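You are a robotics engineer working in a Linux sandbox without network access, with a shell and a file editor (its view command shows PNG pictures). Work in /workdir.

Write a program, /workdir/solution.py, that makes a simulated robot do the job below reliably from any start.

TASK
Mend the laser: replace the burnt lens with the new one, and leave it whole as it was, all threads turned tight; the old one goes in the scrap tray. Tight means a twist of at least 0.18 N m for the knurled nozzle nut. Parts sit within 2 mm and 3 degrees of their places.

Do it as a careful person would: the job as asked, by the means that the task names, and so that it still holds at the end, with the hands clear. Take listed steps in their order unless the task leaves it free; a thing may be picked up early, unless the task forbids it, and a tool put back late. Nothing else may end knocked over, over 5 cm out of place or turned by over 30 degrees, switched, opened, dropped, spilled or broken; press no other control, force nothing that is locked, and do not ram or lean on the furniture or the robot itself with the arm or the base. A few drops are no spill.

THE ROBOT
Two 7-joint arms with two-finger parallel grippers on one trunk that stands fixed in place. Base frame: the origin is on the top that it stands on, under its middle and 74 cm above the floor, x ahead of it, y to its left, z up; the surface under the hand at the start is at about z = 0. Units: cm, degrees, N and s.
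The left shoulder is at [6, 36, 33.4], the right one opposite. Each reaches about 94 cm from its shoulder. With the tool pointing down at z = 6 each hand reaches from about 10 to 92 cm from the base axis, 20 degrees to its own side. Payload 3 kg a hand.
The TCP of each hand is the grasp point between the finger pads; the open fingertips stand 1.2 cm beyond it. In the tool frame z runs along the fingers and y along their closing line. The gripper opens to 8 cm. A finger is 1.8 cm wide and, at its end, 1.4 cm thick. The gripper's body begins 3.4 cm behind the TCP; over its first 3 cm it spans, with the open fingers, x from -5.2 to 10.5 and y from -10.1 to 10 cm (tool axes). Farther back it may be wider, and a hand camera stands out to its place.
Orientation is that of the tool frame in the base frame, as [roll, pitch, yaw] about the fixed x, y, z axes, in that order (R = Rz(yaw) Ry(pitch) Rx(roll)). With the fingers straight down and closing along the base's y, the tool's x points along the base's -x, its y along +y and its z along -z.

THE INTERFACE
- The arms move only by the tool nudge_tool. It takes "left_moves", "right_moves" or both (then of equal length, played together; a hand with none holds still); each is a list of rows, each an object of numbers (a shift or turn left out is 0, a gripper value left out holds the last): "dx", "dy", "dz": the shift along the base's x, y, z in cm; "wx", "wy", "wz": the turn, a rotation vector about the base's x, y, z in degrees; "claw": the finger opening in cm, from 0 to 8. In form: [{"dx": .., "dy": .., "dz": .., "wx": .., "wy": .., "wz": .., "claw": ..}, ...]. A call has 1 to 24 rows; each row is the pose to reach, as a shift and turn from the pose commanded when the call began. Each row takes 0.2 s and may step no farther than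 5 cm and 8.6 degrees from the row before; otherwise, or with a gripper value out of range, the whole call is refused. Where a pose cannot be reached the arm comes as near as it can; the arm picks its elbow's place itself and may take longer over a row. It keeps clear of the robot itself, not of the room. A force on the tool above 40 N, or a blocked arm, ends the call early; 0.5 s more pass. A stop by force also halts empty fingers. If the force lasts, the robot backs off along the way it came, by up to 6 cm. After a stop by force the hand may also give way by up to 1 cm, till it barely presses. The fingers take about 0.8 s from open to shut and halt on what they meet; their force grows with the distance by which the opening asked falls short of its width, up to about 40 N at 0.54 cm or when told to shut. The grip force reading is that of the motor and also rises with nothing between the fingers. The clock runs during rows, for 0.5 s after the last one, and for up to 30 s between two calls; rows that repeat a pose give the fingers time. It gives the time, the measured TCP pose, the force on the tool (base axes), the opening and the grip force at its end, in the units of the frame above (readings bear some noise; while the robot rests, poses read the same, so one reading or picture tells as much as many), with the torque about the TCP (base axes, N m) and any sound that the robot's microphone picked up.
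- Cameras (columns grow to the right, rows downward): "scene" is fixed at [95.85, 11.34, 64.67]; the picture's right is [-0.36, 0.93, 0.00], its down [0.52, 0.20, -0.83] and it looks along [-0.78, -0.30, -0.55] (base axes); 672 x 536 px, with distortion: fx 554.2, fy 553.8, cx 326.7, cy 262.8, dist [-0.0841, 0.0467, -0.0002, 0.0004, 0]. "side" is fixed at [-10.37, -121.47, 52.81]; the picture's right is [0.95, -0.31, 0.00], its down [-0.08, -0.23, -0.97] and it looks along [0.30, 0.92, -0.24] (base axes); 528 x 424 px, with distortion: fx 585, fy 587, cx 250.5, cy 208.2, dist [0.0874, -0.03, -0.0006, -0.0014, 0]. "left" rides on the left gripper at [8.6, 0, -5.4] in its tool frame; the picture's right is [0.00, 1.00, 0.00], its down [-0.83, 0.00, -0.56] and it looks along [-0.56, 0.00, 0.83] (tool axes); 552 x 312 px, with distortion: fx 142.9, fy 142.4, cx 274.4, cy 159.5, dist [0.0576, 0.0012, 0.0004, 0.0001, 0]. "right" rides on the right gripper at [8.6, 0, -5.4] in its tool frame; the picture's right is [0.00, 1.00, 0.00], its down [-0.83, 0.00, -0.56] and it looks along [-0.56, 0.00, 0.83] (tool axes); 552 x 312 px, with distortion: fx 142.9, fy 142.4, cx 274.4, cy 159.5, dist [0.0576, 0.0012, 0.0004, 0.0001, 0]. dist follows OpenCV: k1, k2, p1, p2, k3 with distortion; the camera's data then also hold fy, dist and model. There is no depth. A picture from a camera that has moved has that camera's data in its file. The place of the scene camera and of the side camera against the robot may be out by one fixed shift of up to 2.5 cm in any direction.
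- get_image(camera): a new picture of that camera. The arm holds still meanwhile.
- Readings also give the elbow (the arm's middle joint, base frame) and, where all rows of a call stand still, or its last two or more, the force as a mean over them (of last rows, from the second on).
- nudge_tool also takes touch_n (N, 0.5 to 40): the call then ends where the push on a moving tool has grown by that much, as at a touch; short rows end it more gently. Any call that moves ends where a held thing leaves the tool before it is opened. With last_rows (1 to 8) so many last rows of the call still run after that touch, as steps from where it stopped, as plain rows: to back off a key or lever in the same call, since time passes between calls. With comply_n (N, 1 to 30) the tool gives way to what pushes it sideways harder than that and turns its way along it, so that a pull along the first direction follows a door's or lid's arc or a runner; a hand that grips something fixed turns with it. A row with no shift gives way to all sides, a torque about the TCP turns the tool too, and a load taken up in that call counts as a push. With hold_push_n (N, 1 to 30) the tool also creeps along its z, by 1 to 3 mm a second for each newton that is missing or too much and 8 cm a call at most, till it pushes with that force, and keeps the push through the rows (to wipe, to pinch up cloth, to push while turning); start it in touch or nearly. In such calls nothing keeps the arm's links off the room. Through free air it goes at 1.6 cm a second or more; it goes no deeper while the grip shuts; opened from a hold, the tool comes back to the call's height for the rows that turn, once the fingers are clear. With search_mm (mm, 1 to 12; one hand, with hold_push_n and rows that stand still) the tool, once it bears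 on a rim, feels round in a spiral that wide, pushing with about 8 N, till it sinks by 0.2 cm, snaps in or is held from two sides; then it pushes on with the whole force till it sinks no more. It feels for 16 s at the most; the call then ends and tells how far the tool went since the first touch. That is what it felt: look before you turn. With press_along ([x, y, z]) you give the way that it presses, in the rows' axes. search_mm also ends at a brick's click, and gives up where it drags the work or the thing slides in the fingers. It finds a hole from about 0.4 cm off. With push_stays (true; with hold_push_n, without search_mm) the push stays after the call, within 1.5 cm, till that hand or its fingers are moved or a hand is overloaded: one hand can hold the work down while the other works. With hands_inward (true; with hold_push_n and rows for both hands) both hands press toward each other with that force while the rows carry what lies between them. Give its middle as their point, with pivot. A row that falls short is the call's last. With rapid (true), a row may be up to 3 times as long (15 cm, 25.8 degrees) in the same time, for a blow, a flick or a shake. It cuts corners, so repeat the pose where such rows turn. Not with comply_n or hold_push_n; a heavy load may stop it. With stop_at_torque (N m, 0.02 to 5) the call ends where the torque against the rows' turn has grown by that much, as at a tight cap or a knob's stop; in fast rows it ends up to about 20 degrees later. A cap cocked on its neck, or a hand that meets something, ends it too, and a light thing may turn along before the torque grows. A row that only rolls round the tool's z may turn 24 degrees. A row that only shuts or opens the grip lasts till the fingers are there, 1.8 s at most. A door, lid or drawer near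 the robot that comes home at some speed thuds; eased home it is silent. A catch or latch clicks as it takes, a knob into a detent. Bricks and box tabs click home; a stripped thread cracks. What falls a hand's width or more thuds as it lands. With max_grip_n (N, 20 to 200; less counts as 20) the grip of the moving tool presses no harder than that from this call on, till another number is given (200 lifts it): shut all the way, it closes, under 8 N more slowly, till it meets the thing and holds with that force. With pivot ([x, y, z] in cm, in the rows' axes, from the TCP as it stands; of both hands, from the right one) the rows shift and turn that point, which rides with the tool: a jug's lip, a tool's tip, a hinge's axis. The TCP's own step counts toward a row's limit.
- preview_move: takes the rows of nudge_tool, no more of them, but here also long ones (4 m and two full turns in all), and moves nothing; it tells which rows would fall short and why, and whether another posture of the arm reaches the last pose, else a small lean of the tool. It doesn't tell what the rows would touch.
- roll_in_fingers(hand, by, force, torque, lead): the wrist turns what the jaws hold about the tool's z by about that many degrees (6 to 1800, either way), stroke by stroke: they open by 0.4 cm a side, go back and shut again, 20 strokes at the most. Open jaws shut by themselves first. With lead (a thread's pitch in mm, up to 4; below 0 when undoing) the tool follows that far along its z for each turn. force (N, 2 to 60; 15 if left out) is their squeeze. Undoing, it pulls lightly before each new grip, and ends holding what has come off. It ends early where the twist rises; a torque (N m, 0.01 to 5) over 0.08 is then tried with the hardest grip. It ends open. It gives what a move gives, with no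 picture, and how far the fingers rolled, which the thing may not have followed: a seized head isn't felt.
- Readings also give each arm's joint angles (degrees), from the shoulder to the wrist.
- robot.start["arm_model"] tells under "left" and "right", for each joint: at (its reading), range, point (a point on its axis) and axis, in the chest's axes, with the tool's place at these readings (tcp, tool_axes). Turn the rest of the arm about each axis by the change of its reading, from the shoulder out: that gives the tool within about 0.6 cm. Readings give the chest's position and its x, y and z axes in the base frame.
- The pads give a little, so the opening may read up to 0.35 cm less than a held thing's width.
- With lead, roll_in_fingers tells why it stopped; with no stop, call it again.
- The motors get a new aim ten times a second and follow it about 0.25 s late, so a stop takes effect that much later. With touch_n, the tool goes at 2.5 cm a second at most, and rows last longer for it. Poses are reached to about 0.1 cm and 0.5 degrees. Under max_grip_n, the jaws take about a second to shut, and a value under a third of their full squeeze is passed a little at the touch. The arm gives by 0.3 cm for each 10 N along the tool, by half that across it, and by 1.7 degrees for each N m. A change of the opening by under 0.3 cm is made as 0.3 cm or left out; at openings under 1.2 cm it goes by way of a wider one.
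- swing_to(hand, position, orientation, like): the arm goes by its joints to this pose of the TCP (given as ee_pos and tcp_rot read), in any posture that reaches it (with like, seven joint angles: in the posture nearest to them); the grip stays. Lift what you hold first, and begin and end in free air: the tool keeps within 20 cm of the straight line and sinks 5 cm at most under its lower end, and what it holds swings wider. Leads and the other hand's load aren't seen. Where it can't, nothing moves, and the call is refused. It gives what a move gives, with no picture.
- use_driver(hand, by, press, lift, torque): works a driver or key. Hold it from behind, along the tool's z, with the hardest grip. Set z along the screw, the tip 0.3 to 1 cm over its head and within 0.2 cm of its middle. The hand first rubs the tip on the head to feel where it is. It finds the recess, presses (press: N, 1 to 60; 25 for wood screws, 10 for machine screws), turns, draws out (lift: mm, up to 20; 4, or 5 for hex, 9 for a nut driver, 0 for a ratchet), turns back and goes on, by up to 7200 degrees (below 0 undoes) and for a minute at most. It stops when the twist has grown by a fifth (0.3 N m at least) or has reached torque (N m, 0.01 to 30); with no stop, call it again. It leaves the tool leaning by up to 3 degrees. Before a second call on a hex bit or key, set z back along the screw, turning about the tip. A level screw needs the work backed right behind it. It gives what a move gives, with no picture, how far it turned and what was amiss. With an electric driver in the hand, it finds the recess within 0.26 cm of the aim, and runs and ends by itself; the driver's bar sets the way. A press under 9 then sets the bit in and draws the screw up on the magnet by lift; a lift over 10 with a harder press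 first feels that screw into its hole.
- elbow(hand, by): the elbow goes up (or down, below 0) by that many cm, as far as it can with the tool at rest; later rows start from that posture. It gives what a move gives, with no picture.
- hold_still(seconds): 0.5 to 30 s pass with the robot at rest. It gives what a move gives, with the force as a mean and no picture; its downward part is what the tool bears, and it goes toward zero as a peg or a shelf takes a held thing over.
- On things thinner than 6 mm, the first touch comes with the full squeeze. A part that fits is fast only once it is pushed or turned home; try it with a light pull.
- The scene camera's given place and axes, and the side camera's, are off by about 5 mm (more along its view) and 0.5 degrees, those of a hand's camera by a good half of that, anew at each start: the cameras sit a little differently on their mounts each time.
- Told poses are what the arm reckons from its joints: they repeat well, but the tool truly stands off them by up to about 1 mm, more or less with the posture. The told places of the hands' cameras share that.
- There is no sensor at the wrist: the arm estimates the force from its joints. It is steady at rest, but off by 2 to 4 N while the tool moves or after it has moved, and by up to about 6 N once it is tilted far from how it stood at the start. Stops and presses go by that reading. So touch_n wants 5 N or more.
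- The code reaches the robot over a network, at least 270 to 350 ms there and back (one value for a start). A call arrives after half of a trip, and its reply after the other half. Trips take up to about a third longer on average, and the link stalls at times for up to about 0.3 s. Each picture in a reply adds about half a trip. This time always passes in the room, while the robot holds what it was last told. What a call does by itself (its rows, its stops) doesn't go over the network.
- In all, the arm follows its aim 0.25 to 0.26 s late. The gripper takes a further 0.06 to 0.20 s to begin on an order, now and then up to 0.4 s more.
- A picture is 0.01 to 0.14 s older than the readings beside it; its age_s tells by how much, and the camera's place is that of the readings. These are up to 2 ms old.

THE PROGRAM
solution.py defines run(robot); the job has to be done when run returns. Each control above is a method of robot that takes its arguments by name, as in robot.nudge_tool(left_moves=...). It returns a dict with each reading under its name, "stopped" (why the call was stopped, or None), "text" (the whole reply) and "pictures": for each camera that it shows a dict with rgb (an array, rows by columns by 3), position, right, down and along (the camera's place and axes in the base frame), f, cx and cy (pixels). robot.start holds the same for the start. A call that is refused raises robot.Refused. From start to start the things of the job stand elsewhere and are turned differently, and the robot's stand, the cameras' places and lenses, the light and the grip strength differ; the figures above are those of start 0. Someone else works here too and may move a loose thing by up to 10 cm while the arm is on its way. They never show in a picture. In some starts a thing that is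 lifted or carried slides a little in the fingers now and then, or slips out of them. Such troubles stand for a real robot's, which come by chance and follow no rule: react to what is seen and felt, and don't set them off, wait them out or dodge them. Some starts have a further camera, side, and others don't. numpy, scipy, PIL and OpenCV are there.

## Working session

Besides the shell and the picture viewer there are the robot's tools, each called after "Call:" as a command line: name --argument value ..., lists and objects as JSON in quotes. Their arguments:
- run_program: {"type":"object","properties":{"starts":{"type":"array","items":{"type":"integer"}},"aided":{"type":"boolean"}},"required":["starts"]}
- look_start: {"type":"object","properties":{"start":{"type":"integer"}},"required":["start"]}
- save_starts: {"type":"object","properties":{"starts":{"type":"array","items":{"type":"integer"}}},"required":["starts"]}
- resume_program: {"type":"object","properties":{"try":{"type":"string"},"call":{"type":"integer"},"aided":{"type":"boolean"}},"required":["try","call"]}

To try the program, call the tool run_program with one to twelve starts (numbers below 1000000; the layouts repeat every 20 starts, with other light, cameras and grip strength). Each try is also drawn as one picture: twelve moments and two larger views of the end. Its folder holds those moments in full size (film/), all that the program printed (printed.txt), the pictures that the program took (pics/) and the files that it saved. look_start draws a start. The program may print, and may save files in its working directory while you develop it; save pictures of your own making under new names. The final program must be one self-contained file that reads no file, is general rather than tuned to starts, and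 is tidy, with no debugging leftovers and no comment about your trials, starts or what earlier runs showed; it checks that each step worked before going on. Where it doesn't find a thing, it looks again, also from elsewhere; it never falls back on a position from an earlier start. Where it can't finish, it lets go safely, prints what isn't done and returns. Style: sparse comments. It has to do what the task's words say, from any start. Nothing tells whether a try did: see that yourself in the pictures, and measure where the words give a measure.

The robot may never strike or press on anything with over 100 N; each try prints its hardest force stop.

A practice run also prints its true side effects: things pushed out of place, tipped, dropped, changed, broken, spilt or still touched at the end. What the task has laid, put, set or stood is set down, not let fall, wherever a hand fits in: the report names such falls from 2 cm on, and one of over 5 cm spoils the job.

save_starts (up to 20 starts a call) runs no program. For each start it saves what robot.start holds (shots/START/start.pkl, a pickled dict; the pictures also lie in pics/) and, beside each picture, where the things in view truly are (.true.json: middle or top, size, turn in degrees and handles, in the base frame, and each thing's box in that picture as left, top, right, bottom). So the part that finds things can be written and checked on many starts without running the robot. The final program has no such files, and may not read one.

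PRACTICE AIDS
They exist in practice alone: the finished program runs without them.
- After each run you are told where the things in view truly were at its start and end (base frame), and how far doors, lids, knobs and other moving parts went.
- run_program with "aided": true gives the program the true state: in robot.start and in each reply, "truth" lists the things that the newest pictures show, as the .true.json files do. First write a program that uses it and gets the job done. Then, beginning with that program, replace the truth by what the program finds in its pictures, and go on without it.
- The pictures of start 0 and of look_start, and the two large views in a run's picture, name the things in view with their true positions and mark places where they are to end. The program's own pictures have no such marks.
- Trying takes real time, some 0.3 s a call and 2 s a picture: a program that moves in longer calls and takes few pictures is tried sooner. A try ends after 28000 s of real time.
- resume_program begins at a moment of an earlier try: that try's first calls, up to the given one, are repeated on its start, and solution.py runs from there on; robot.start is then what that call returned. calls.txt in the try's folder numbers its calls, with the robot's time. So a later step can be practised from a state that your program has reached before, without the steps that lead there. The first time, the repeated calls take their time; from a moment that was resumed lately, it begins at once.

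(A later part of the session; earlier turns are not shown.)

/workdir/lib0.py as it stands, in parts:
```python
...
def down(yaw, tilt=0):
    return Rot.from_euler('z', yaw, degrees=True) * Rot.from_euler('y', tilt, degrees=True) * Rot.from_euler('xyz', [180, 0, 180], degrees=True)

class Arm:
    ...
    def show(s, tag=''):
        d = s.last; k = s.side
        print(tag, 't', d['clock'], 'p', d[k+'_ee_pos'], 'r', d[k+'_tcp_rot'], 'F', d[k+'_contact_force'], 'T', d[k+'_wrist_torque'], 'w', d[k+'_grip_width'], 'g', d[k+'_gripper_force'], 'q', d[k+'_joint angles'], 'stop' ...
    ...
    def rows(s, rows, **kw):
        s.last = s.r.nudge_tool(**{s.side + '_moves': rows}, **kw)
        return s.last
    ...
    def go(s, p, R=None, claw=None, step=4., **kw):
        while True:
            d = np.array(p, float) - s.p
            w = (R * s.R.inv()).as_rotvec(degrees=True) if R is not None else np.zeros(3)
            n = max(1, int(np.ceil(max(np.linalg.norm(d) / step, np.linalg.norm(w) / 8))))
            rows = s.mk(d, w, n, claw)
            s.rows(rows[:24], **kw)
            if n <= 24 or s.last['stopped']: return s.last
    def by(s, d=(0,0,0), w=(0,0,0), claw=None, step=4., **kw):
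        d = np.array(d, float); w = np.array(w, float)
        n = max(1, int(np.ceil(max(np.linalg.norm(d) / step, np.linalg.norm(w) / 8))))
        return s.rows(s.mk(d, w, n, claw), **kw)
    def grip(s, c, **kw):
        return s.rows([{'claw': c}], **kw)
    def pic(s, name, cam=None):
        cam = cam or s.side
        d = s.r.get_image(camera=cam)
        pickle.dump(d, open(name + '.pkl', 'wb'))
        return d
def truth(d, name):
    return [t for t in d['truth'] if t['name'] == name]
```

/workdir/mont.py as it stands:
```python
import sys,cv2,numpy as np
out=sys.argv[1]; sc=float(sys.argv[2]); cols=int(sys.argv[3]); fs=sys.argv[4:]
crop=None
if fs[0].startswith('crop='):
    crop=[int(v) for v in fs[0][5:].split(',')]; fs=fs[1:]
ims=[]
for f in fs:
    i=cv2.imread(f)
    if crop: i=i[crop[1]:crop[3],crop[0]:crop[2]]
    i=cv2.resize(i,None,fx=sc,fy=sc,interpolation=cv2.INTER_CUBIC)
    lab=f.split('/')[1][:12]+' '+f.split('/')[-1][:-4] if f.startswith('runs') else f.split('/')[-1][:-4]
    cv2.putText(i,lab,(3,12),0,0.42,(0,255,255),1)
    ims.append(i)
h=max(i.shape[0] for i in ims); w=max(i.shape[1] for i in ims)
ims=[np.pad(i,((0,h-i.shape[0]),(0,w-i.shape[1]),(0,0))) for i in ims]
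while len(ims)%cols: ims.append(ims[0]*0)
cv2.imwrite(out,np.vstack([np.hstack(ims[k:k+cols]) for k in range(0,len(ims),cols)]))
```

View /workdir/v/m.png

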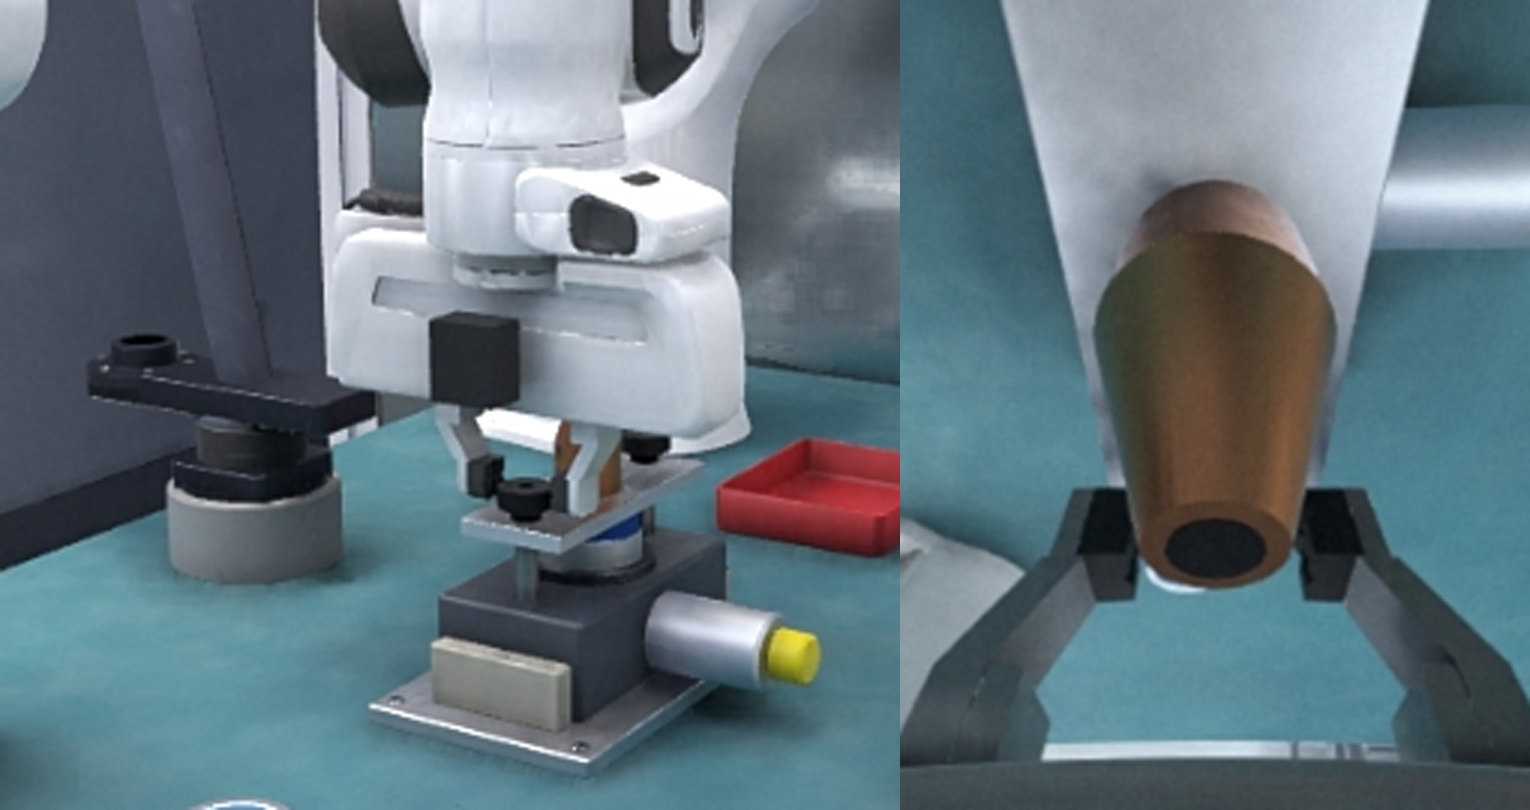

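Call:
resume_program --try "runs/003_start1" --call 14 --aided true

```text
start 1: the program ran to its end; ended at 257 s after 10 calls; force stops 0; side effects: wh nut1 is still touched; picture: runs/004_start1/film.png
truly, at the start (base frame, cm): lens middle [24.2, -30.3, 1.0], turned 108.0 degrees; pressure ring middle [26.0, -6.0, 8.1], turned -90.0 degrees; gas nozzle middle [26.0, -6.0, 12.0], turned -90.0 degrees; knurled nozzle nut middle [26.0, -0.5, 10.6], turned -90.0 degrees; knurled nozzle nut middle [26.0, -11.5, 10.6], turned -90.0 degrees; burnt lens middle [26.0, -6.0, 6.9], turned -90.0 degrees; leaflet middle [56.1, -13.8, 13.3], turned -74.0 degrees
truly, at the end (base frame, cm): lens middle [24.2, -30.3, 1.0], turned 108.0 degrees; pressure ring middle [26.0, -6.0, 8.1], turned -90.0 degrees; gas nozzle middle [26.0, -6.0, 12.0], turned -90.0 degrees; knurled nozzle nut middle [26.0, -0.5, 10.6], turned -90.0 degrees; knurled nozzle nut middle [26.0, -11.5, 11.7], turned 24.0 degrees; burnt lens middle [26.0, -6.0, 6.9], turned -90.0 degrees; scrap tray top [26.0, 24.0, 0.4], turned -90.0 degrees; leaflet middle [56.1, -13.8, 13.3], turned -74.0 degrees; scrap tray middle [26.0, 24.0, 1.4], turned -90.0 degrees
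roll t 121.7 p [25.98, -11.46, 12.02] r [-179.2, 0.0, 90.3] F [1.8, 1.8, -1.7] T [-0.26, 0.29, -0.05] w 3.9 g 0.0 q [35.9, 17.8, 29.9, 134.0, -15.4, 31.7, -12.0] stop None
   TEXT: ['fingers rolled: -360.0', 'strokes: 4']
[([26.0, -0.5, 10.6], -90.0, 0), ([26.0, -11.5, 10.8], 89.0, 0)]
roll t 159.1 p [26.0, -11.45, 12.16] r [-179.1, -0.1, 90.7] F [-0.5, -0.6, 1.9] T [0.03, -0.06, -0.03] w 3.9 g 0.0 q [35.2, 17.7, 30.5, 133.9, -15.4, 32.1, -11.5] stop None
   TEXT: ['fingers rolled: -360.0', 'strokes: 4']
[([26.0, -0.5, 10.6], -90.0, 0), ([26.0, -11.5, 10.9], 88.0, 0)]
roll t 196.6 p [25.99, -11.47, 12.24] r [-179.1, -0.1, 91.4] F [-0.7, 0.4, 0.7] T [-0.09, 0.02, -0.07] w 3.9 g 0.1 q [35.0, 17.6, 30.7, 133.9, -15.4, 32.2, -10.9] stop None
   TEXT: ['fingers rolled: -360.0', 'strokes: 4']
[([26.0, -0.5, 10.6], -90.0, 0), ([26.0, -11.5, 11.0], 87.0, 0)]
roll t 234.0 p [25.97, -11.47, 12.38] r [-178.9, -0.3, 91.4] F [0.2, 0.1, 0.5] T [-0.03, 0.01, -0.05] w 3.9 g 0.1 q [34.6, 17.6, 31.1, 133.7, -15.1, 32.7, -11.1] stop None
   TEXT: ['fingers rolled: -360.0', 'strokes: 4']
[([26.0, -0.5, 10.6], -90.0, 0), ([26.0, -11.5, 11.1], 85.0, 0)]
roll t 256.6 p [26.03, -11.41, 12.86] r [179.4, -1.0, -148.2] F [3.0, -1.6, -1.6] T [0.17, 0.42, -0.21] w 2.5 g 28.1 q [53.7, 14.5, 12.8, 134.3, -4.0, 32.0, 101.3] stop it has come off its thread and is still held
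   TEXT: ['fingers rolled: -300.0', 'strokes: 3', 'stopped: it has come off its thread and is still held']
[([26.0, -0.5, 10.6], -90.0, 0), ([26.0, -11.5, 11.7], 24.0, 2)]
```

```bash
cd /workdir; cat runs/004_start1/calls.txt | tail -12; cat > e4.py <<'E'
def tr(d, name): print(name, [(t['centre'], t['yaw'], t['tilt']) for t in truth(d, name) if 'centre' in t])
def run(robot):
    a = Arm(robot, 'left')
    H = np.array([26., -6, 0])
    N = H + [0, -5.5, 0]
    a.by((0, 0, 2)); a.show('lift')
    a.go(N + [0, 0, 15], down(0)); a.show('yaw0')
    d = a.pic('held'); tr(d, 'knurled nozzle nut')
    a.pic('s', 'scene')
    P = np.array([12, 12., 0])
    P = np.array([38, 8., 0])
    a.go(N + [0, 0, 20], down(0))
    a.go(P + [0, 0, 20], down(0))
    a.go(P + [0, 0, 3], down(0)); a.show('over')
    a.go(P + [0, 0, 1.3], down(0), step=0.2, touch_n=5); a.show('down')
    a.grip(4); a.show('open')
    d = a.pic('set'); tr(d, 'knurled nozzle nut')
    a.go(P + [0, 0, 6], down(0));  a.pic('set2')
    a.go(P + [0, 0, 20], down(0))
    N = H + [0, 5.5, 0]
    a.go(N + [0, 0, 20], down(-20)); a.pic('n2')
    a.go(N + [0, 0, 14], down(-20)); 
    a.go(N + [0, 0, 11.8], down(-20), step=1, touch_n=6); a.show('at nut'); a.pic('n3')
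    a.go(N + [0, 0, 11.8], down(-170), step=1, touch_n=6); a.show('at nut')
    # own strokes
    for k in range(13):
        a.grip(0, max_grip_n=30); a.show('grip')
        a.rows([{'wz': 20. * (i + 1), 'dz': 0.1 * 20 * (i + 1) / 360} for i in range(9)]); a.show('turn')
        if k == 11: break
        a.grip(3.6)
        a.rows([{'wz': -20. * (i + 1)} for i in range(9)])
    d = a.pic('n4'); tr(d, 'knurled nozzle nut')
    a.by((0,0,0.3), step=0.1, touch_n=8); a.show('pull')
E
cat lib0.py e4.py > solution.py
```

```text
13 61.8 s get_image
14 84.6 s roll_in_fingers
15 121.7 s roll_in_fingers
16 122.1 s get_image
17 159.1 s roll_in_fingers
18 159.4 s get_image
19 196.6 s roll_in_fingers
20 196.9 s get_image
21 234.0 s roll_in_fingers
22 234.3 s get_image
23 256.6 s roll_in_fingers
24 257.0 s get_image
```

Call:
resume_program --try "runs/004_start1" --call 23 --aided true

```text
start 1: the program ran to its end; ended at 385 s after 67 calls; force stops 0; side effects: wh nut0 is still touched; picture: runs/005_start1/film.png
truly, at the start (base frame, cm): lens middle [24.2, -30.3, 1.0], turned 108.0 degrees; pressure ring middle [26.0, -6.0, 8.1], turned -90.0 degrees; gas nozzle middle [26.0, -6.0, 12.0], turned -90.0 degrees; knurled nozzle nut middle [26.0, -0.5, 10.6], turned -90.0 degrees; knurled nozzle nut middle [26.0, -11.5, 10.6], turned -90.0 degrees; burnt lens middle [26.0, -6.0, 6.9], turned -90.0 degrees; leaflet middle [56.1, -13.8, 13.3], turned -74.0 degrees
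truly, at the end (base frame, cm): lens middle [24.2, -30.3, 1.0], turned 108.0 degrees; pressure ring middle [26.0, -6.0, 8.1], turned -90.0 degrees; gas nozzle middle [26.0, -6.0, 12.0], turned -90.0 degrees; knurled nozzle nut middle [26.0, -0.5, 11.2], turned -87.0 degrees; knurled nozzle nut middle [38.1, 7.9, 0.8], turned -9.0 degrees; burnt lens middle [26.0, -6.0, 6.9], turned -90.0 degrees; scrap tray top [26.0, 24.0, 0.4], turned -90.0 degrees; scrap tray middle [26.0, 24.0, 1.4], turned -90.0 degrees; leaflet middle [56.1, -13.8, 13.3], turned -74.0 degrees
 [35.6, 2.9, 25.0, 153.5, -3.6, 24.0, 81.8] stop None
grip t 336.3 p [25.95, -0.43, 12.04] r [-179.8, 0.1, 17.5] F [1.9, -1.4, -0.2] T [0.21, 0.12, -0.01] w 2.45 g 29.6 q [25.3, 3.4, 35.1, 153.4, -4.6, 24.1, -97.9] stop None
turn t 338.9 p [26.0, -0.42, 12.11] r [179.9, 0.2, -162.0] F [1.4, 0.0, -3.8] T [0.03, 0.11, -0.09] w 2.45 g 30.3 q [34.4, 3.0, 26.2, 153.5, -3.8, 23.9, 82.0] stop None
grip t 345.8 p [25.98, -0.45, 12.07] r [-179.8, 0.0, 17.8] F [1.4, -1.2, 0.7] T [-0.01, 0.16, 0.05] w 2.45 g 30.2 q [24.3, 3.4, 36.0, 153.4, -4.8, 24.2, -97.5] stop None
turn t 348.5 p [25.98, -0.44, 12.14] r [180.0, 0.0, -162.1] F [1.0, -2.2, -2.7] T [0.29, 0.02, -0.02] w 2.45 g 29.7 q [33.5, 2.9, 27.1, 153.5, -3.3, 24.0, 81.6] stop None
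grip t 354.9 p [25.96, -0.44, 12.14] r [-179.9, 0.1, 17.8] F [0.0, -0.7, 0.7] T [0.18, 0.08, -0.01] w 2.45 g 30.1 q [23.7, 3.2, 36.7, 153.4, -4.5, 24.2, -97.8] stop None
turn t 357.6 p [26.02, -0.43, 12.19] r [179.9, 0.2, -162.3] F [0.1, 0.5, 0.8] T [-0.02, 0.07, 0.02] w 2.45 g 30.0 q [33.4, 2.8, 27.3, 153.5, -3.7, 24.1, 81.7] stop None
grip t 363.2 p [25.99, -0.43, 12.22] r [-179.8, 0.2, 17.6] F [1.3, -0.9, -0.3] T [0.23, 0.17, -0.08] w 2.45 g 29.9 q [23.8, 3.1, 36.5, 153.4, -4.2, 24.4, -98.2] stop None
turn t 365.9 p [25.95, -0.44, 12.27] r [-180.0, 0.2, -162.2] F [-0.2, -2.2, 0.5] T [0.3, -0.02, 0.04] w 2.45 g 30.2 q [33.7, 2.7, 27.1, 153.5, -3.4, 24.2, 81.7] stop None
grip t 371.3 p [25.95, -0.45, 12.25] r [180.0, 0.2, 17.7] F [2.7, -0.6, -0.7] T [0.2, 0.32, -0.08] w 2.45 g 30.3 q [24.5, 3.0, 36.0, 153.5, -3.7, 24.3, -98.5] stop None
turn t 374.0 p [26.01, -0.43, 12.3] r [179.9, 0.2, -162.2] F [1.2, -1.2, 0.8] T [0.17, 0.08, -0.12] w 2.45 g 30.2 q [33.4, 2.6, 27.2, 153.5, -3.4, 24.3, 81.5] stop None
grip t 379.6 p [26.03, -0.41, 12.31] r [-179.8, 0.1, 17.7] F [0.4, -2.1, -0.7] T [0.25, 0.13, -0.06] w 2.45 g 30.0 q [24.6, 2.8, 35.8, 153.4, -3.8, 24.6, -98.4] stop None
turn t 382.3 p [25.93, -0.44, 12.39] r [179.9, 0.1, -162.3] F [0.3, -0.7, 1.3] T [0.12, 0.04, 0.02] w 2.45 g 29.7 q [33.6, 2.4, 27.2, 153.5, -3.0, 24.4, 81.2] stop None
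knurled nozzle nut [([26.0, -0.5, 11.2], -87.0, 0), ([38.1, 7.9, 0.8], -9.0, 0)]
pull t 384.5 p [25.93, -0.44, 12.39] r [179.9, 0.1, -162.3] F [0.4, -0.9, 1.1] T [0.14, 0.07, 0.05] w 2.45 g 29.3 q [33.6, 2.4, 27.2, 153.5, -3.0, 24.4, 81.2] stop stopped in row 3 (left hand): the force on the tool changed by as much as was asked; the commanded pose now lies on the row's line, as far along as the tool got
```

```bash
cd /workdir; cat runs/005_start1/printed.txt | cut -c1-170 | head -20
```

```text
lift t 257.7 p [26.07, -11.4, 14.98] r [179.4, -1.0, -148.2] F [2.0, -1.7, -0.1] T [0.24, 0.22, -0.15] w 2.5 g 21.0 q [53.3, 11.7, 13.4, 134.2, -2.8, 34.8, 100.4] stop No
yaw0 t 259.4 p [26.04, -11.48, 14.9] r [180.0, 0.1, -179.6] F [0.7, -0.6, -1.5] T [0.08, 0.11, 0.01] w 2.5 g 21.0 q [50.0, 11.9, 16.8, 134.4, -6.2, 34.3, 71.9] stop None
knurled nozzle nut [([26.0, -0.5, 10.6], -90.0, 0), ([26.0, -11.6, 13.7], -8.0, 1)]
over t 265.6 p [37.91, 7.92, 2.98] r [180.0, 0.0, 179.9] F [0.2, -1.1, -0.1] T [0.15, 0.04, 0.07] w 2.5 g 21.3 q [37.0, 20.7, 3.1, 149.2, -5.9, 10.1, 45.6] stop None
down t 267.9 p [38.03, 7.98, 2.04] r [-179.9, 0.0, 179.9] F [-1.1, 0.5, 1.4] T [-0.08, -0.14, 0.13] w 2.5 g 20.6 q [37.2, 22.6, 2.6, 148.6, -6.2, 8.9, 45.6] stop stopped 
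open t 269.2 p [38.03, 7.99, 2.04] r [-179.9, 0.0, 179.9] F [-1.3, 0.3, 1.0] T [-0.07, -0.16, 0.13] w 4.0 g 0.1 q [37.2, 22.6, 2.6, 148.6, -6.2, 8.9, 45.7] stop None
knurled nozzle nut [([26.0, -0.5, 10.6], -90.0, 0), ([38.1, 7.9, 0.8], -9.0, 0)]
at nut t 278.3 p [26.05, -0.49, 11.83] r [-179.7, 0.1, 160.0] F [0.3, -2.0, 0.6] T [0.15, -0.02, 0.11] w 4.0 g 0.1 q [43.0, 3.4, 17.7, 153.5, -2.2, 23.1, 42.7] stop None
at nut t 283.7 p [25.96, -0.49, 11.85] r [179.8, 0.1, 17.6] F [0.6, 0.5, 0.2] T [0.14, 0.17, -0.14] w 3.95 g 0.0 q [33.3, 3.5, 27.3, 153.5, -3.7, 23.2, -98.5] stop stoppe
grip t 285.2 p [25.95, -0.46, 11.84] r [-179.8, 0.2, 17.6] F [-0.9, 2.1, 1.8] T [0.22, 0.08, -0.08] w 2.45 g 28.0 q [33.3, 3.6, 27.3, 153.3, -3.6, 23.8, -98.6] stop None
turn t 287.8 p [26.02, -0.42, 11.86] r [179.9, 0.3, -162.0] F [-0.7, 0.1, 2.4] T [0.13, -0.04, 0.04] w 2.45 g 28.3 q [42.7, 3.2, 18.0, 153.5, -3.3, 23.5, 81.7] stop None
grip t 293.6 p [25.92, -0.45, 11.77] r [-179.8, 0.0, 17.6] F [-0.2, 2.6, 0.0] T [0.11, 0.26, -0.03] w 2.45 g 30.1 q [31.0, 3.7, 29.4, 153.4, -4.7, 23.6, -97.7] stop None
turn t 296.2 p [26.04, -0.42, 11.82] r [179.9, 0.1, -162.1] F [3.4, 0.0, 1.0] T [0.19, 0.08, -0.08] w 2.45 g 30.1 q [40.6, 3.3, 20.1, 153.4, -3.2, 23.5, 81.5] stop None
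grip t 302.4 p [25.99, -0.44, 11.85] r [-179.8, 0.0, 17.6] F [1.0, -0.7, -0.9] T [0.04, 0.06, -0.05] w 2.45 g 29.7 q [29.0, 3.7, 31.4, 153.4, -4.8, 23.7, -97.6] stop None
turn t 305.1 p [25.99, -0.45, 11.9] r [179.9, 0.0, -162.0] F [1.2, -2.8, -3.2] T [0.26, 0.06, -0.02] w 2.45 g 30.6 q [38.2, 3.3, 22.5, 153.5, -3.3, 23.6, 81.7] stop None
grip t 311.2 p [25.96, -0.44, 11.94] r [-179.8, 0.2, 17.8] F [1.5, 0.5, 0.1] T [0.05, 0.12, 0.0] w 2.45 g 30.3 q [26.7, 3.6, 33.6, 153.4, -4.6, 23.9, -97.7] stop None
turn t 313.9 p [25.98, -0.43, 11.99] r [179.9, 0.3, -162.2] F [1.5, -0.4, 1.1] T [0.08, 0.21, 0.02] w 2.45 g 30.3 q [37.2, 3.1, 23.4, 153.5, -3.8, 23.7, 81.9] stop None
grip t 319.3 p [25.96, -0.44, 11.99] r [-179.8, 0.1, 17.9] F [-0.1, -1.0, -0.4] T [0.11, 0.01, -0.03] w 2.45 g 30.2 q [26.2, 3.5, 34.2, 153.4, -4.7, 24.0, -97.5] stop Non
turn t 322.0 p [25.99, -0.43, 12.03] r [179.9, 0.2, -162.1] F [1.0, -0.4, -1.4] T [0.14, 0.13, -0.09] w 2.45 g 29.9 q [36.5, 3.0, 24.2, 153.5, -3.6, 23.8, 81.9] stop None
grip t 327.4 p [25.99, -0.47, 12.06] r [-179.8, 0.2, 17.8] F [0.4, -1.6, -1.4] T [0.22, 0.08, 0.0] w 2.45 g 30.6 q [25.7, 3.4, 34.7, 153.4, -4.3, 24.1, -97.9] stop None
```

```bash
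cd /workdir; ls runs/005_start1/pics | grep png | tr '\n' ' '; python3 mont.py v/m.png 2.5 3 crop=170,60,380,260 $(ls runs/005_start1/pics/*left.png | tail -6)
```

```text
039_left.png 040_scene.png 046_left.png 048_left.png 052_left.png 055_left.png 108_left.png 
```

View /workdir/v/m.png

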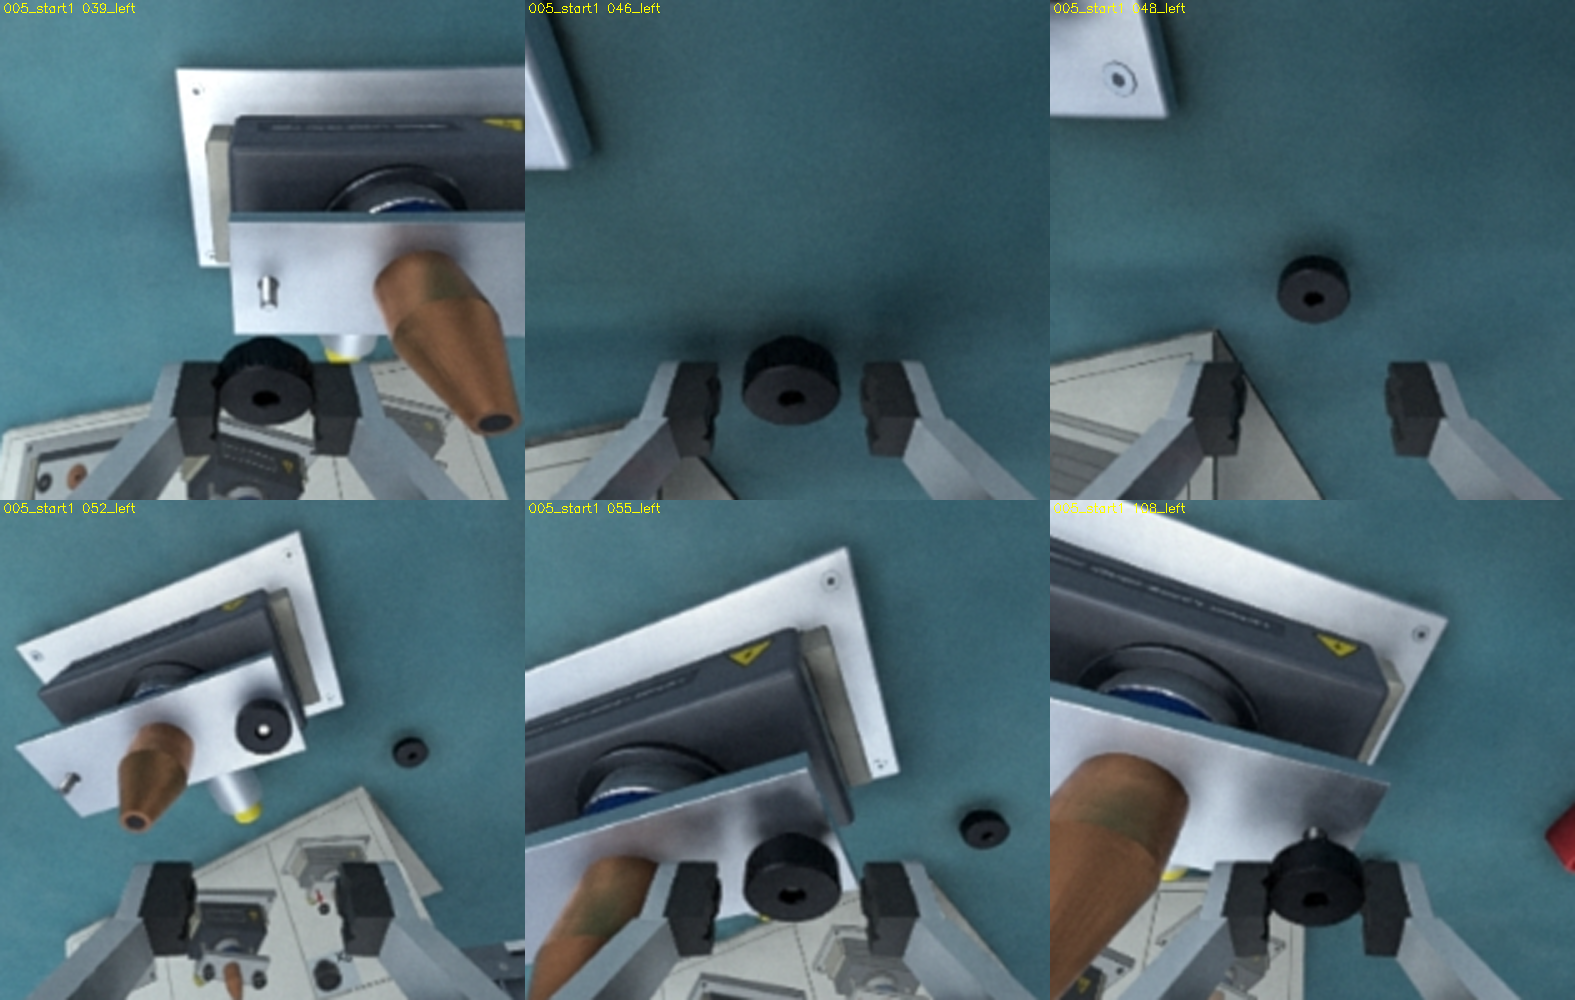

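```bash
cd /workdir; tail -2 runs/005_start1/calls.txt; cat > e5.py <<'E'
def tr(d, name): print(name, [(t['centre'], t['yaw'], t['tilt']) for t in truth(d, name) if 'centre' in t])
def run(robot):
    a = Arm(robot, 'left')
    a.show = lambda tag: print(tag, a.last['clock'], a.p, a.last['left_tcp_rot'], a.last['left_contact_force'], a.last['left_grip_width'], a.last['left_gripper_force'], (a.last['stopped'] or '')[:30])
    H = np.array([26., -6, 0])
    N = H + [0, 5.5, 0]
    a.grip(3.2)
    a.rows([{'wz': -20. * (i + 1)} for i in range(9)])
    a.grip(0, max_grip_n=30)
    a.rows([{'wz': 20. * (i + 1), 'dz': 0.1 * 20 * (i + 1) / 360} for i in range(9)]); a.show('turn')
    a.by((0,0,1.5), step=0.3, touch_n=8); a.show('pull')
    if a.last['stopped']: return
    a.go(N + [0, 0, 20], down(0))
    P = np.array([38, 2., 0])
    a.go(P + [0, 0, 20], down(0))
    a.go(P + [0, 0, 3], down(0))
    a.go(P + [0, 0, 1.3], down(0), step=0.2, touch_n=5); a.show('down')
    a.grip(4)
    a.go(P + [0, 0, 20], down(0))
    a.go(H + [0, 0, 20], down(0)); a.pic('p0')
    a.go(H + [0, 0, 13], down(0))
    a.go(H + [0, 0, 11.75], down(0), step=.3, touch_n=6); a.show('at cone'); a.pic('p1')
    a.grip(0); a.show('grip'); a.pic('p2')
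    a.by((0, 0, 2.5), step=.3, touch_n=10); a.show('lift'); tr(a.pic('p3'), 'gas nozzle'); a.pic('s0', 'scene')
    a.go(H + [0, 0, 20], down(0))
    P = np.array([24, 12., 0]); P = np.array([15, -8., 0])
    a.go(P + [0, 0, 20], down(-90))
    a.go(P + [0, 0, 4], down(-90)); a.show('over')
    a.go(P + [0, 0, 2.], down(-90), step=0.2, touch_n=5); a.show('down')
    a.grip(6.2); tr(a.pic('p4'), 'gas nozzle')
    a.go(P + [0, 0, 20], down(-90))
    a.go(H + [0, 0, 16], down(-90)); a.pic('r0')
    a.go(H + [0, 0, 11], down(-90))
    a.go(H + [0, 0, 9.3], down(-90), step=.3, touch_n=6); a.show('at ring'); a.pic('r1')
    a.grip(0); a.show('grip')
    a.by((0, 0, 4), step=.5, touch_n=10); a.show('lift'); tr(a.pic('r2'), 'pressure ring'); a.pic('s1', 'scene')
    P = np.array([26, 11., 0]); P = np.array([20, 8., 0])
    a.go(H + [0, 0, 16], down(-90))
    a.go(P + [0, 0, 16], down(-90))
    a.go(P + [0, 0, 3], down(-90)); a.show('over')
    a.go(P + [0, 0, 1.3], down(-90), step=0.2, touch_n=5); a.show('down')
    a.grip(6.2); tr(a.pic('r3'), 'pressure ring')
    a.go(P + [0, 0, 16], down(-90))
    a.go(H + [0, 0, 16], down(-90)); a.pic('b0')
    a.go(H + [0, 0, 10], down(-90))
    a.go(H + [0, 0, 7.9], down(-90), step=.3, touch_n=6); a.show('at lens'); a.pic('b1')
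    a.grip(0); a.show('grip')
    a.by((0, 0, 6), step=.5, touch_n=10); a.show('lift'); tr(a.pic('b2'), 'burnt lens'); a.pic('s2', 'scene')
    a.go(H + [0, 0, 18], down(0)); a.pic('b3')
E
cat lib0.py e5.py > solution.py
cat > ik.py <<'E'
import numpy as np,pickle
from scipy.spatial.transform import Rotation as Rot
from scipy.optimize import least_squares
from lib0 import down
d=pickle.load(open('shots/0/start.pkl','rb'))
def fk(side,q):
    m=d['arm_model'][side]; p=np.array(m['tcp']); A=np.array(m['tool_axes']).T
    for i in range(6,-1,-1):
        R=Rot.from_rotvec(np.array(m['axis'][i])*(q[i]-m['at'][i]),degrees=True).as_matrix()
        c=np.array(m['point'][i]); p=c+R@(p-c); A=R@A
    return p+[0,0,33.4],A
def ik(side,p,R,q0=None):
    m=d['arm_model'][side]; rg=np.array(m['range'])
    def f(q):
        P,A=fk(side,q); return np.r_[P-p,Rot.from_matrix(A@R.as_matrix().T).as_rotvec()*20,(q[2])*0.0005]
    r=least_squares(f,m['at'],bounds=(rg[:,0],rg[:,1]))
    return r.x.round(0),np.abs(r.fun[:6]).max().round(2)
if __name__=='__main__':
  for z in (2,8,16,25):
    print(z,[(r,)+tuple(ik('left',np.array([6+r,36,z]),down(-90))[0][[1,3,5]])+(ik('left',np.array([6+r,36,z]),down(-90))[1],) for r in (20,24,27,29,31,75,80)])
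E
python3 ik.py | sed 's/np.float64//g'
```

```text
89 382.7 s get_image
90 384.5 s nudge_tool
2 [(20, (17.0), (163.0), (-0.0), (0.0)), (24, (20.0), (174.0), (-16.0), (0.0)), (27, (17.0), (163.0), (-0.0), (0.0)), (29, (17.0), (163.0), (-0.0), (0.0)), (31, (17.0), (163.0), (-0.0), (0.0)), (75, (61.0), (69.0), (49.0), (0.0)), (80, (84.0), (27.0), (69.0), (0.04))]
8 [(20, (-65.0), (174.0), (68.0), (2.59)), (24, (-55.0), (174.0), (55.0), (0.49)), (27, (-13.0), (174.0), (15.0), (0.0)), (29, (-5.0), (174.0), (10.0), (0.0)), (31, (-1.0), (171.0), (10.0), (0.0)), (75, (54.0), (72.0), (53.0), (0.0)), (80, (71.0), (41.0), (67.0), (0.0))]
16 [(20, (-99.0), (174.0), (105.0), (2.65)), (24, (-99.0), (174.0), (101.0), (0.71)), (27, (-52.0), (174.0), (55.0), (0.0)), (29, (-30.0), (174.0), (35.0), (0.0)), (31, (-22.0), (172.0), (30.0), (0.0)), (75, (47.0), (73.0), (60.0), (0.0)), (80, (64.0), (42.0), (73.0), (0.0))]
25 [(20, (-99.0), (174.0), (104.0), (0.69)), (24, (-71.0), (174.0), (76.0), (0.0)), (27, (-48.0), (173.0), (56.0), (0.0)), (29, (-43.0), (170.0), (53.0), (0.0)), (31, (-38.0), (167.0), (51.0), (0.0)), (75, (42.0), (68.0), (70.0), (0.0)), (80, (66.0), (27.0), (87.0), (0.16))]
```

Call:
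resume_program --try "runs/005_start1" --call 90 --aided true

```text
start 1: the program ran to its end; ended at 469 s after 55 calls; force stops 1, the hardest at 40 N; side effects: wh burnt is still touched; picture: runs/006_start1/film.png
truly, at the start (base frame, cm): lens middle [24.2, -30.3, 1.0], turned 108.0 degrees; pressure ring middle [26.0, -6.0, 8.1], turned -90.0 degrees; gas nozzle middle [26.0, -6.0, 12.0], turned -90.0 degrees; knurled nozzle nut middle [26.0, -0.5, 10.6], turned -90.0 degrees; knurled nozzle nut middle [26.0, -11.5, 10.6], turned -90.0 degrees; burnt lens middle [26.0, -6.0, 6.9], turned -90.0 degrees; leaflet middle [56.1, -13.8, 13.3], turned -74.0 degrees
truly, at the end (base frame, cm): lens middle [24.2, -30.3, 1.0], turned 108.0 degrees; pressure ring middle [20.0, 8.1, 0.9], turned -90.0 degrees; gas nozzle middle [14.6, -8.2, 3.6], turned 179.0 degrees; knurled nozzle nut middle [37.9, 1.6, 0.8], turned 72.0 degrees; knurled nozzle nut middle [38.1, 7.9, 0.8], turned -9.0 degrees; burnt lens middle [25.8, -6.1, 16.9], turned 5.0 degrees; scrap tray top [26.0, 24.0, 0.4], turned -90.0 degrees; leaflet middle [56.1, -13.8, 13.3], turned -74.0 degrees; scrap tray middle [26.0, 24.0, 1.4], turned -90.0 degrees
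turn 392.7 [26.02 -0.46 12.39] [-180.0, 0.2, -162.1] [1.2, 0.4, -0.1] 2.45 29.2 
pull 394.5 [26.   -0.51 13.94] [-180.0, 0.2, -162.3] [0.0, -4.5, -1.2] 2.45 29.3 
down 401.1 [37.84  1.73  3.74] [-178.8, -3.5, 179.1] [2.8, -0.2, 6.7] 2.45 29.3 stopped in row 3 (left hand): 
at cone 410.7 [26.02 -5.95 11.73] [-179.9, 0.0, 179.8] [-1.1, 0.1, 1.6] 3.95 0.1 
grip 412.7 [26.02 -5.94 11.77] [-179.9, 0.0, 179.8] [-1.1, 0.4, 1.7] 3.17 30.0 
lift 415.9 [26.07 -5.97 14.25] [-179.9, 0.0, 179.8] [0.9, -0.7, -1.9] 3.17 29.4 
gas nozzle [([26.0, -6.0, 14.5], -90.0, 0)]
over 423.5 [15.06 -8.09  5.49] [179.8, 0.3, 89.8] [0.2, -3.3, -2.6] 3.17 30.0 stopped in row 4 (left hand): 
down 424.9 [15.08 -8.11  5.44] [179.4, 0.2, 89.9] [-1.0, -0.2, -0.9] 3.17 30.5 stopped in row 3 (left hand): 
gas nozzle [([14.6, -8.2, 3.6], 179.0, 5)]
at ring 435.7 [26.01 -6.03  9.37] [179.8, -0.1, 89.8] [0.8, -1.6, 0.7] 6.17 0.1 
grip 437.7 [26.   -6.03  9.38] [179.8, -0.1, 89.8] [0.7, -1.6, 0.8] 5.12 29.9 
lift 440.1 [26.03 -6.07 13.33] [179.8, -0.1, 89.8] [-0.6, -0.7, -2.7] 5.12 30.2 
pressure ring [([26.0, -6.0, 12.1], -90.0, 0)]
over 446.2 [20.07  7.92  3.04] [179.8, 0.0, 90.0] [0.7, -0.1, -0.1] 5.12 30.1 
down 448.5 [20.03  7.92  2.07] [179.8, 0.0, 89.9] [0.7, 0.6, 1.1] 5.12 30.0 stopped in row 7 (left hand): 
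pressure ring [([20.0, 8.1, 0.9], -90.0, 0)]
at lens 458.4 [26.02 -6.05  7.95] [-180.0, 0.1, 90.1] [1.3, -0.7, -0.1] 6.22 0.0 
grip 460.4 [26.02 -6.05  7.96] [-180.0, 0.1, 90.1] [2.2, -0.1, 0.4] 5.12 29.4 
lift 463.7 [26.   -6.01 13.95] [-180.0, 0.1, 90.1] [-0.4, -0.3, 0.3] 5.1 29.5 
burnt lens [([26.0, -5.9, 12.9], -84.0, 0)]
```

```bash
cd /workdir; python3 mont.py v/m.png 1.75 4 crop=160,40,390,260 $(ls runs/006_start1/pics/*left.png | tail -13 | sed -n '1p;3,13p')
```

```text
(no output)
```

View /workdir/v/m.png

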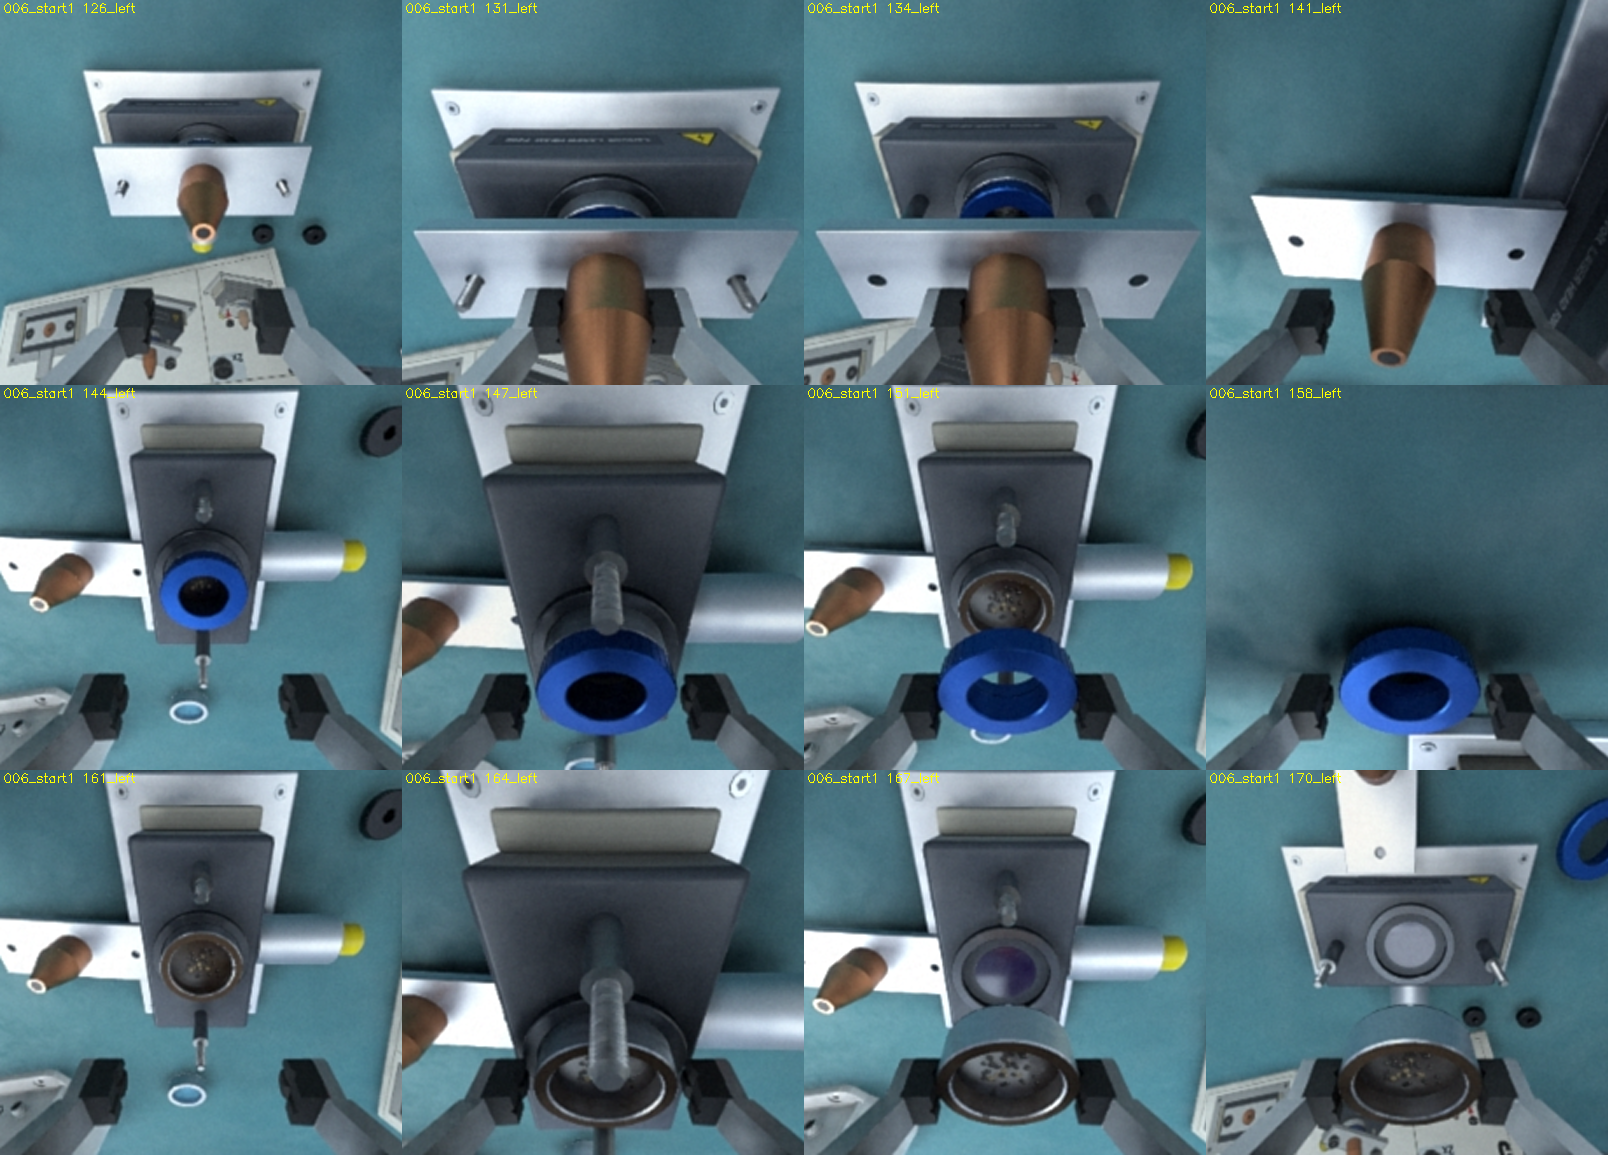

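```bash
cd /workdir; cat > e6.py <<'E'
def tr(d, name): print(name, [(t['centre'], t['yaw'], t['tilt']) for t in truth(d, name) if 'centre' in t])
def run(robot):
    a = Arm(robot, 'left')
    a.show = lambda tag: print(tag, a.last['clock'], a.p, a.last['left_tcp_rot'], a.last['left_contact_force'], a.last['left_wrist_torque'][2], a.last['left_grip_width'], a.last['left_gripper_force'], a.last['left_joint angles'][6], (a.last['stopped'] or '')[:90], [l for l in a.last['text'].split('\n') if not l.startswith(('left', 'right', 'chest', 'clock', 'stopped'))])
    N = np.array([26., -11.5, 0])
    a.by((0, 0, 2), max_grip_n=40)
    a.go(N + [0, 0, 14], down(20)); a.show('hover')
    for k in range(5):
        a.by((0.03, 0, 0)); print(a.p, a.last['left_tcp_rot'])
    for k in range(5):
        a.by((0, -0.03, 0)); print(a.p, a.last['left_tcp_rot'])
    for k in range(3):
        a.go(N + [0, 0, 14], down(20)); print(a.p, a.last['left_tcp_rot'])
    a.go(N + [0, 0, 12], down(20), step=0.15, touch_n=6); a.show('touch')
    tr(a.pic('t'), 'knurled nozzle nut')
    n = 12
    for k in range(9):
        a.rows([{'wz': -24. * (i + 1), 'dz': -0.1 * 24 * (i + 1) / 360} for i in range(n)], stop_at_torque=0.2); a.show('turn')
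        tr(a.pic('t'), 'knurled nozzle nut')
        if a.last['stopped']: break
        a.rows([{'claw': 3.2}] + [{'wz': 24. * (i + 1)} for i in range(n)] + [{'wz': 24. * n, 'claw': 0}]); a.show('back')
    a.last = robot.hold_still(seconds=0.5); a.show('still')
    a.last = robot.roll_in_fingers(hand='left', by=120, force=30, lead=1.0, torque=0.3); a.show('roll')
    tr(a.pic('t'), 'knurled nozzle nut')
    a.grip(0); a.show('grip')
    for k in range(6):
        a.by(w=(0, 0, -1.5)); a.show('twist')
    tr(a.pic('t'), 'knurled nozzle nut')
    a.grip(3.2); a.show('open')
E
cat lib0.py e6.py > solution.py
```

```text
(no output)
```

Call:
resume_program --try "runs/004_start1" --call 23 --aided true

```text
start 1: the program ran to its end; ended at 367 s after 52 calls; force stops 0; side effects: none; picture: runs/007_start1/film.png
truly, at the start (base frame, cm): lens middle [24.2, -30.3, 1.0], turned 108.0 degrees; pressure ring middle [26.0, -6.0, 8.1], turned -90.0 degrees; gas nozzle middle [26.0, -6.0, 12.0], turned -90.0 degrees; knurled nozzle nut middle [26.0, -0.5, 10.6], turned -90.0 degrees; knurled nozzle nut middle [26.0, -11.5, 10.6], turned -90.0 degrees; burnt lens middle [26.0, -6.0, 6.9], turned -90.0 degrees; leaflet middle [56.1, -13.8, 13.3], turned -74.0 degrees
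truly, at the end (base frame, cm): lens middle [24.2, -30.3, 1.0], turned 108.0 degrees; pressure ring middle [26.0, -6.0, 8.1], turned -90.0 degrees; gas nozzle middle [26.0, -6.0, 12.0], turned -90.0 degrees; knurled nozzle nut middle [26.0, -0.5, 10.6], turned -90.0 degrees; knurled nozzle nut middle [26.0, -11.5, 10.6], turned -25.0 degrees; burnt lens middle [26.0, -6.0, 6.9], turned -90.0 degrees; leaflet middle [56.1, -13.8, 13.3], turned -74.0 degrees; scrap tray middle [26.0, 24.0, 1.4], turned -90.0 degrees
-90.0, 0), ([26.0, -11.5, 10.9], -62.0, 0)]
back 312.7 [ 25.95 -11.45  12.14] [-179.7, -0.1, -159.9] [-0.8, 0.1, 0.2] -0.04 2.48 33.9 92.2  []
turn 316.0 [ 25.97 -11.43  12.05] [-179.7, -0.1, -88.0] [1.8, -0.3, -0.6] -0.1 2.45 33.5 -169.4  []
knurled nozzle nut [([26.0, -0.5, 10.6], -90.0, 0), ([26.0, -11.5, 10.8], 13.0, 0)]
back 321.0 [ 25.98 -11.44  12.02] [-179.6, -0.2, -159.8] [-1.3, -2.6, -0.2] 0.04 2.48 33.8 92.1  []
turn 324.3 [ 25.96 -11.4   11.94] [-179.7, -0.1, -88.4] [0.2, 3.3, 0.7] -0.03 2.48 33.9 -169.6  []
knurled nozzle nut [([26.0, -0.5, 10.6], -90.0, 0), ([26.0, -11.5, 10.7], 84.0, 0)]
back 329.7 [ 25.98 -11.41  11.91] [-179.8, -0.1, -159.7] [-0.8, -1.4, -1.1] -0.01 2.5 34.2 92.4  []
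turn 333.8 [ 25.98 -11.4   11.8 ] [-179.7, 0.2, -88.2] [-1.0, 2.3, 1.1] -0.04 2.5 33.9 -169.2  []
knurled nozzle nut [([26.0, -0.5, 10.6], -90.0, 0), ([26.0, -11.5, 10.6], 155.0, 0)]
back 339.2 [ 25.98 -11.45  11.85] [-179.8, -0.2, -159.9] [0.3, 1.2, -0.1] -0.05 2.45 34.0 92.1  []
turn 341.9 [ 26.   -11.44  11.8 ] [-179.7, -0.1, 41.5] [1.8, 1.5, 2.8] -0.07 2.45 34.0 -54.6 stopped in row 8 (left hand): the torque grew by the amount asked; the commanded pose is n []
knurled nozzle nut [([26.0, -0.5, 10.6], -90.0, 0), ([26.0, -11.5, 10.6], -3.0, 0)]
still 343.8 [ 26.   -11.44  11.8 ] [-179.6, -0.1, 41.7] [1.8, -0.6, -0.4] -0.03 2.45 34.3 -54.5  []
roll 356.1 [ 26.02 -11.41  11.8 ] [-179.8, -0.1, 22.9] [1.3, -1.2, 1.5] -0.04 3.85 0.0 -71.2 the twist at the wrist rose to the torque asked for ['fingers rolled: 11.0', 'strokes: 2']
knurled nozzle nut [([26.0, -0.5, 10.6], -90.0, 0), ([26.0, -11.5, 10.6], -22.0, 0)]
grip 357.9 [ 26.02 -11.41  11.79] [-179.8, -0.1, 22.9] [2.0, -2.1, 1.6] -0.07 2.45 33.2 -71.2  []
twist 359.1 [ 26.02 -11.41  11.79] [-179.8, -0.1, 21.8] [1.0, -2.1, 1.5] 0.18 2.45 34.1 -72.1  []
twist 360.1 [ 26.02 -11.42  11.8 ] [-179.9, -0.1, 20.4] [0.9, -1.2, 1.0] 0.29 2.45 33.8 -73.4  []
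twist 361.2 [ 26.02 -11.41  11.79] [-179.9, -0.1, 19.0] [1.1, -1.5, 1.4] 0.37 2.45 33.8 -74.6  []
twist 362.3 [ 26.03 -11.41  11.79] [-179.9, -0.1, 17.6] [0.9, -1.8, 1.2] 0.36 2.45 34.2 -75.8  []
twist 363.4 [ 26.04 -11.41  11.79] [-179.9, -0.1, 16.0] [0.9, -3.7, 1.1] 0.26 2.45 33.7 -77.2  []
twist 364.4 [ 26.05 -11.41  11.79] [-179.9, -0.1, 14.4] [0.7, -4.0, 0.5] 0.21 2.45 33.7 -78.7  []
knurled nozzle nut [([26.0, -0.5, 10.6], -90.0, 0), ([26.0, -11.5, 10.6], -25.0, 0)]
open 366.7 [ 26.05 -11.41  11.79] [-179.9, -0.1, 14.1] [0.5, -1.3, 0.5] -0.13 3.15 0.2 -79.0  []
```

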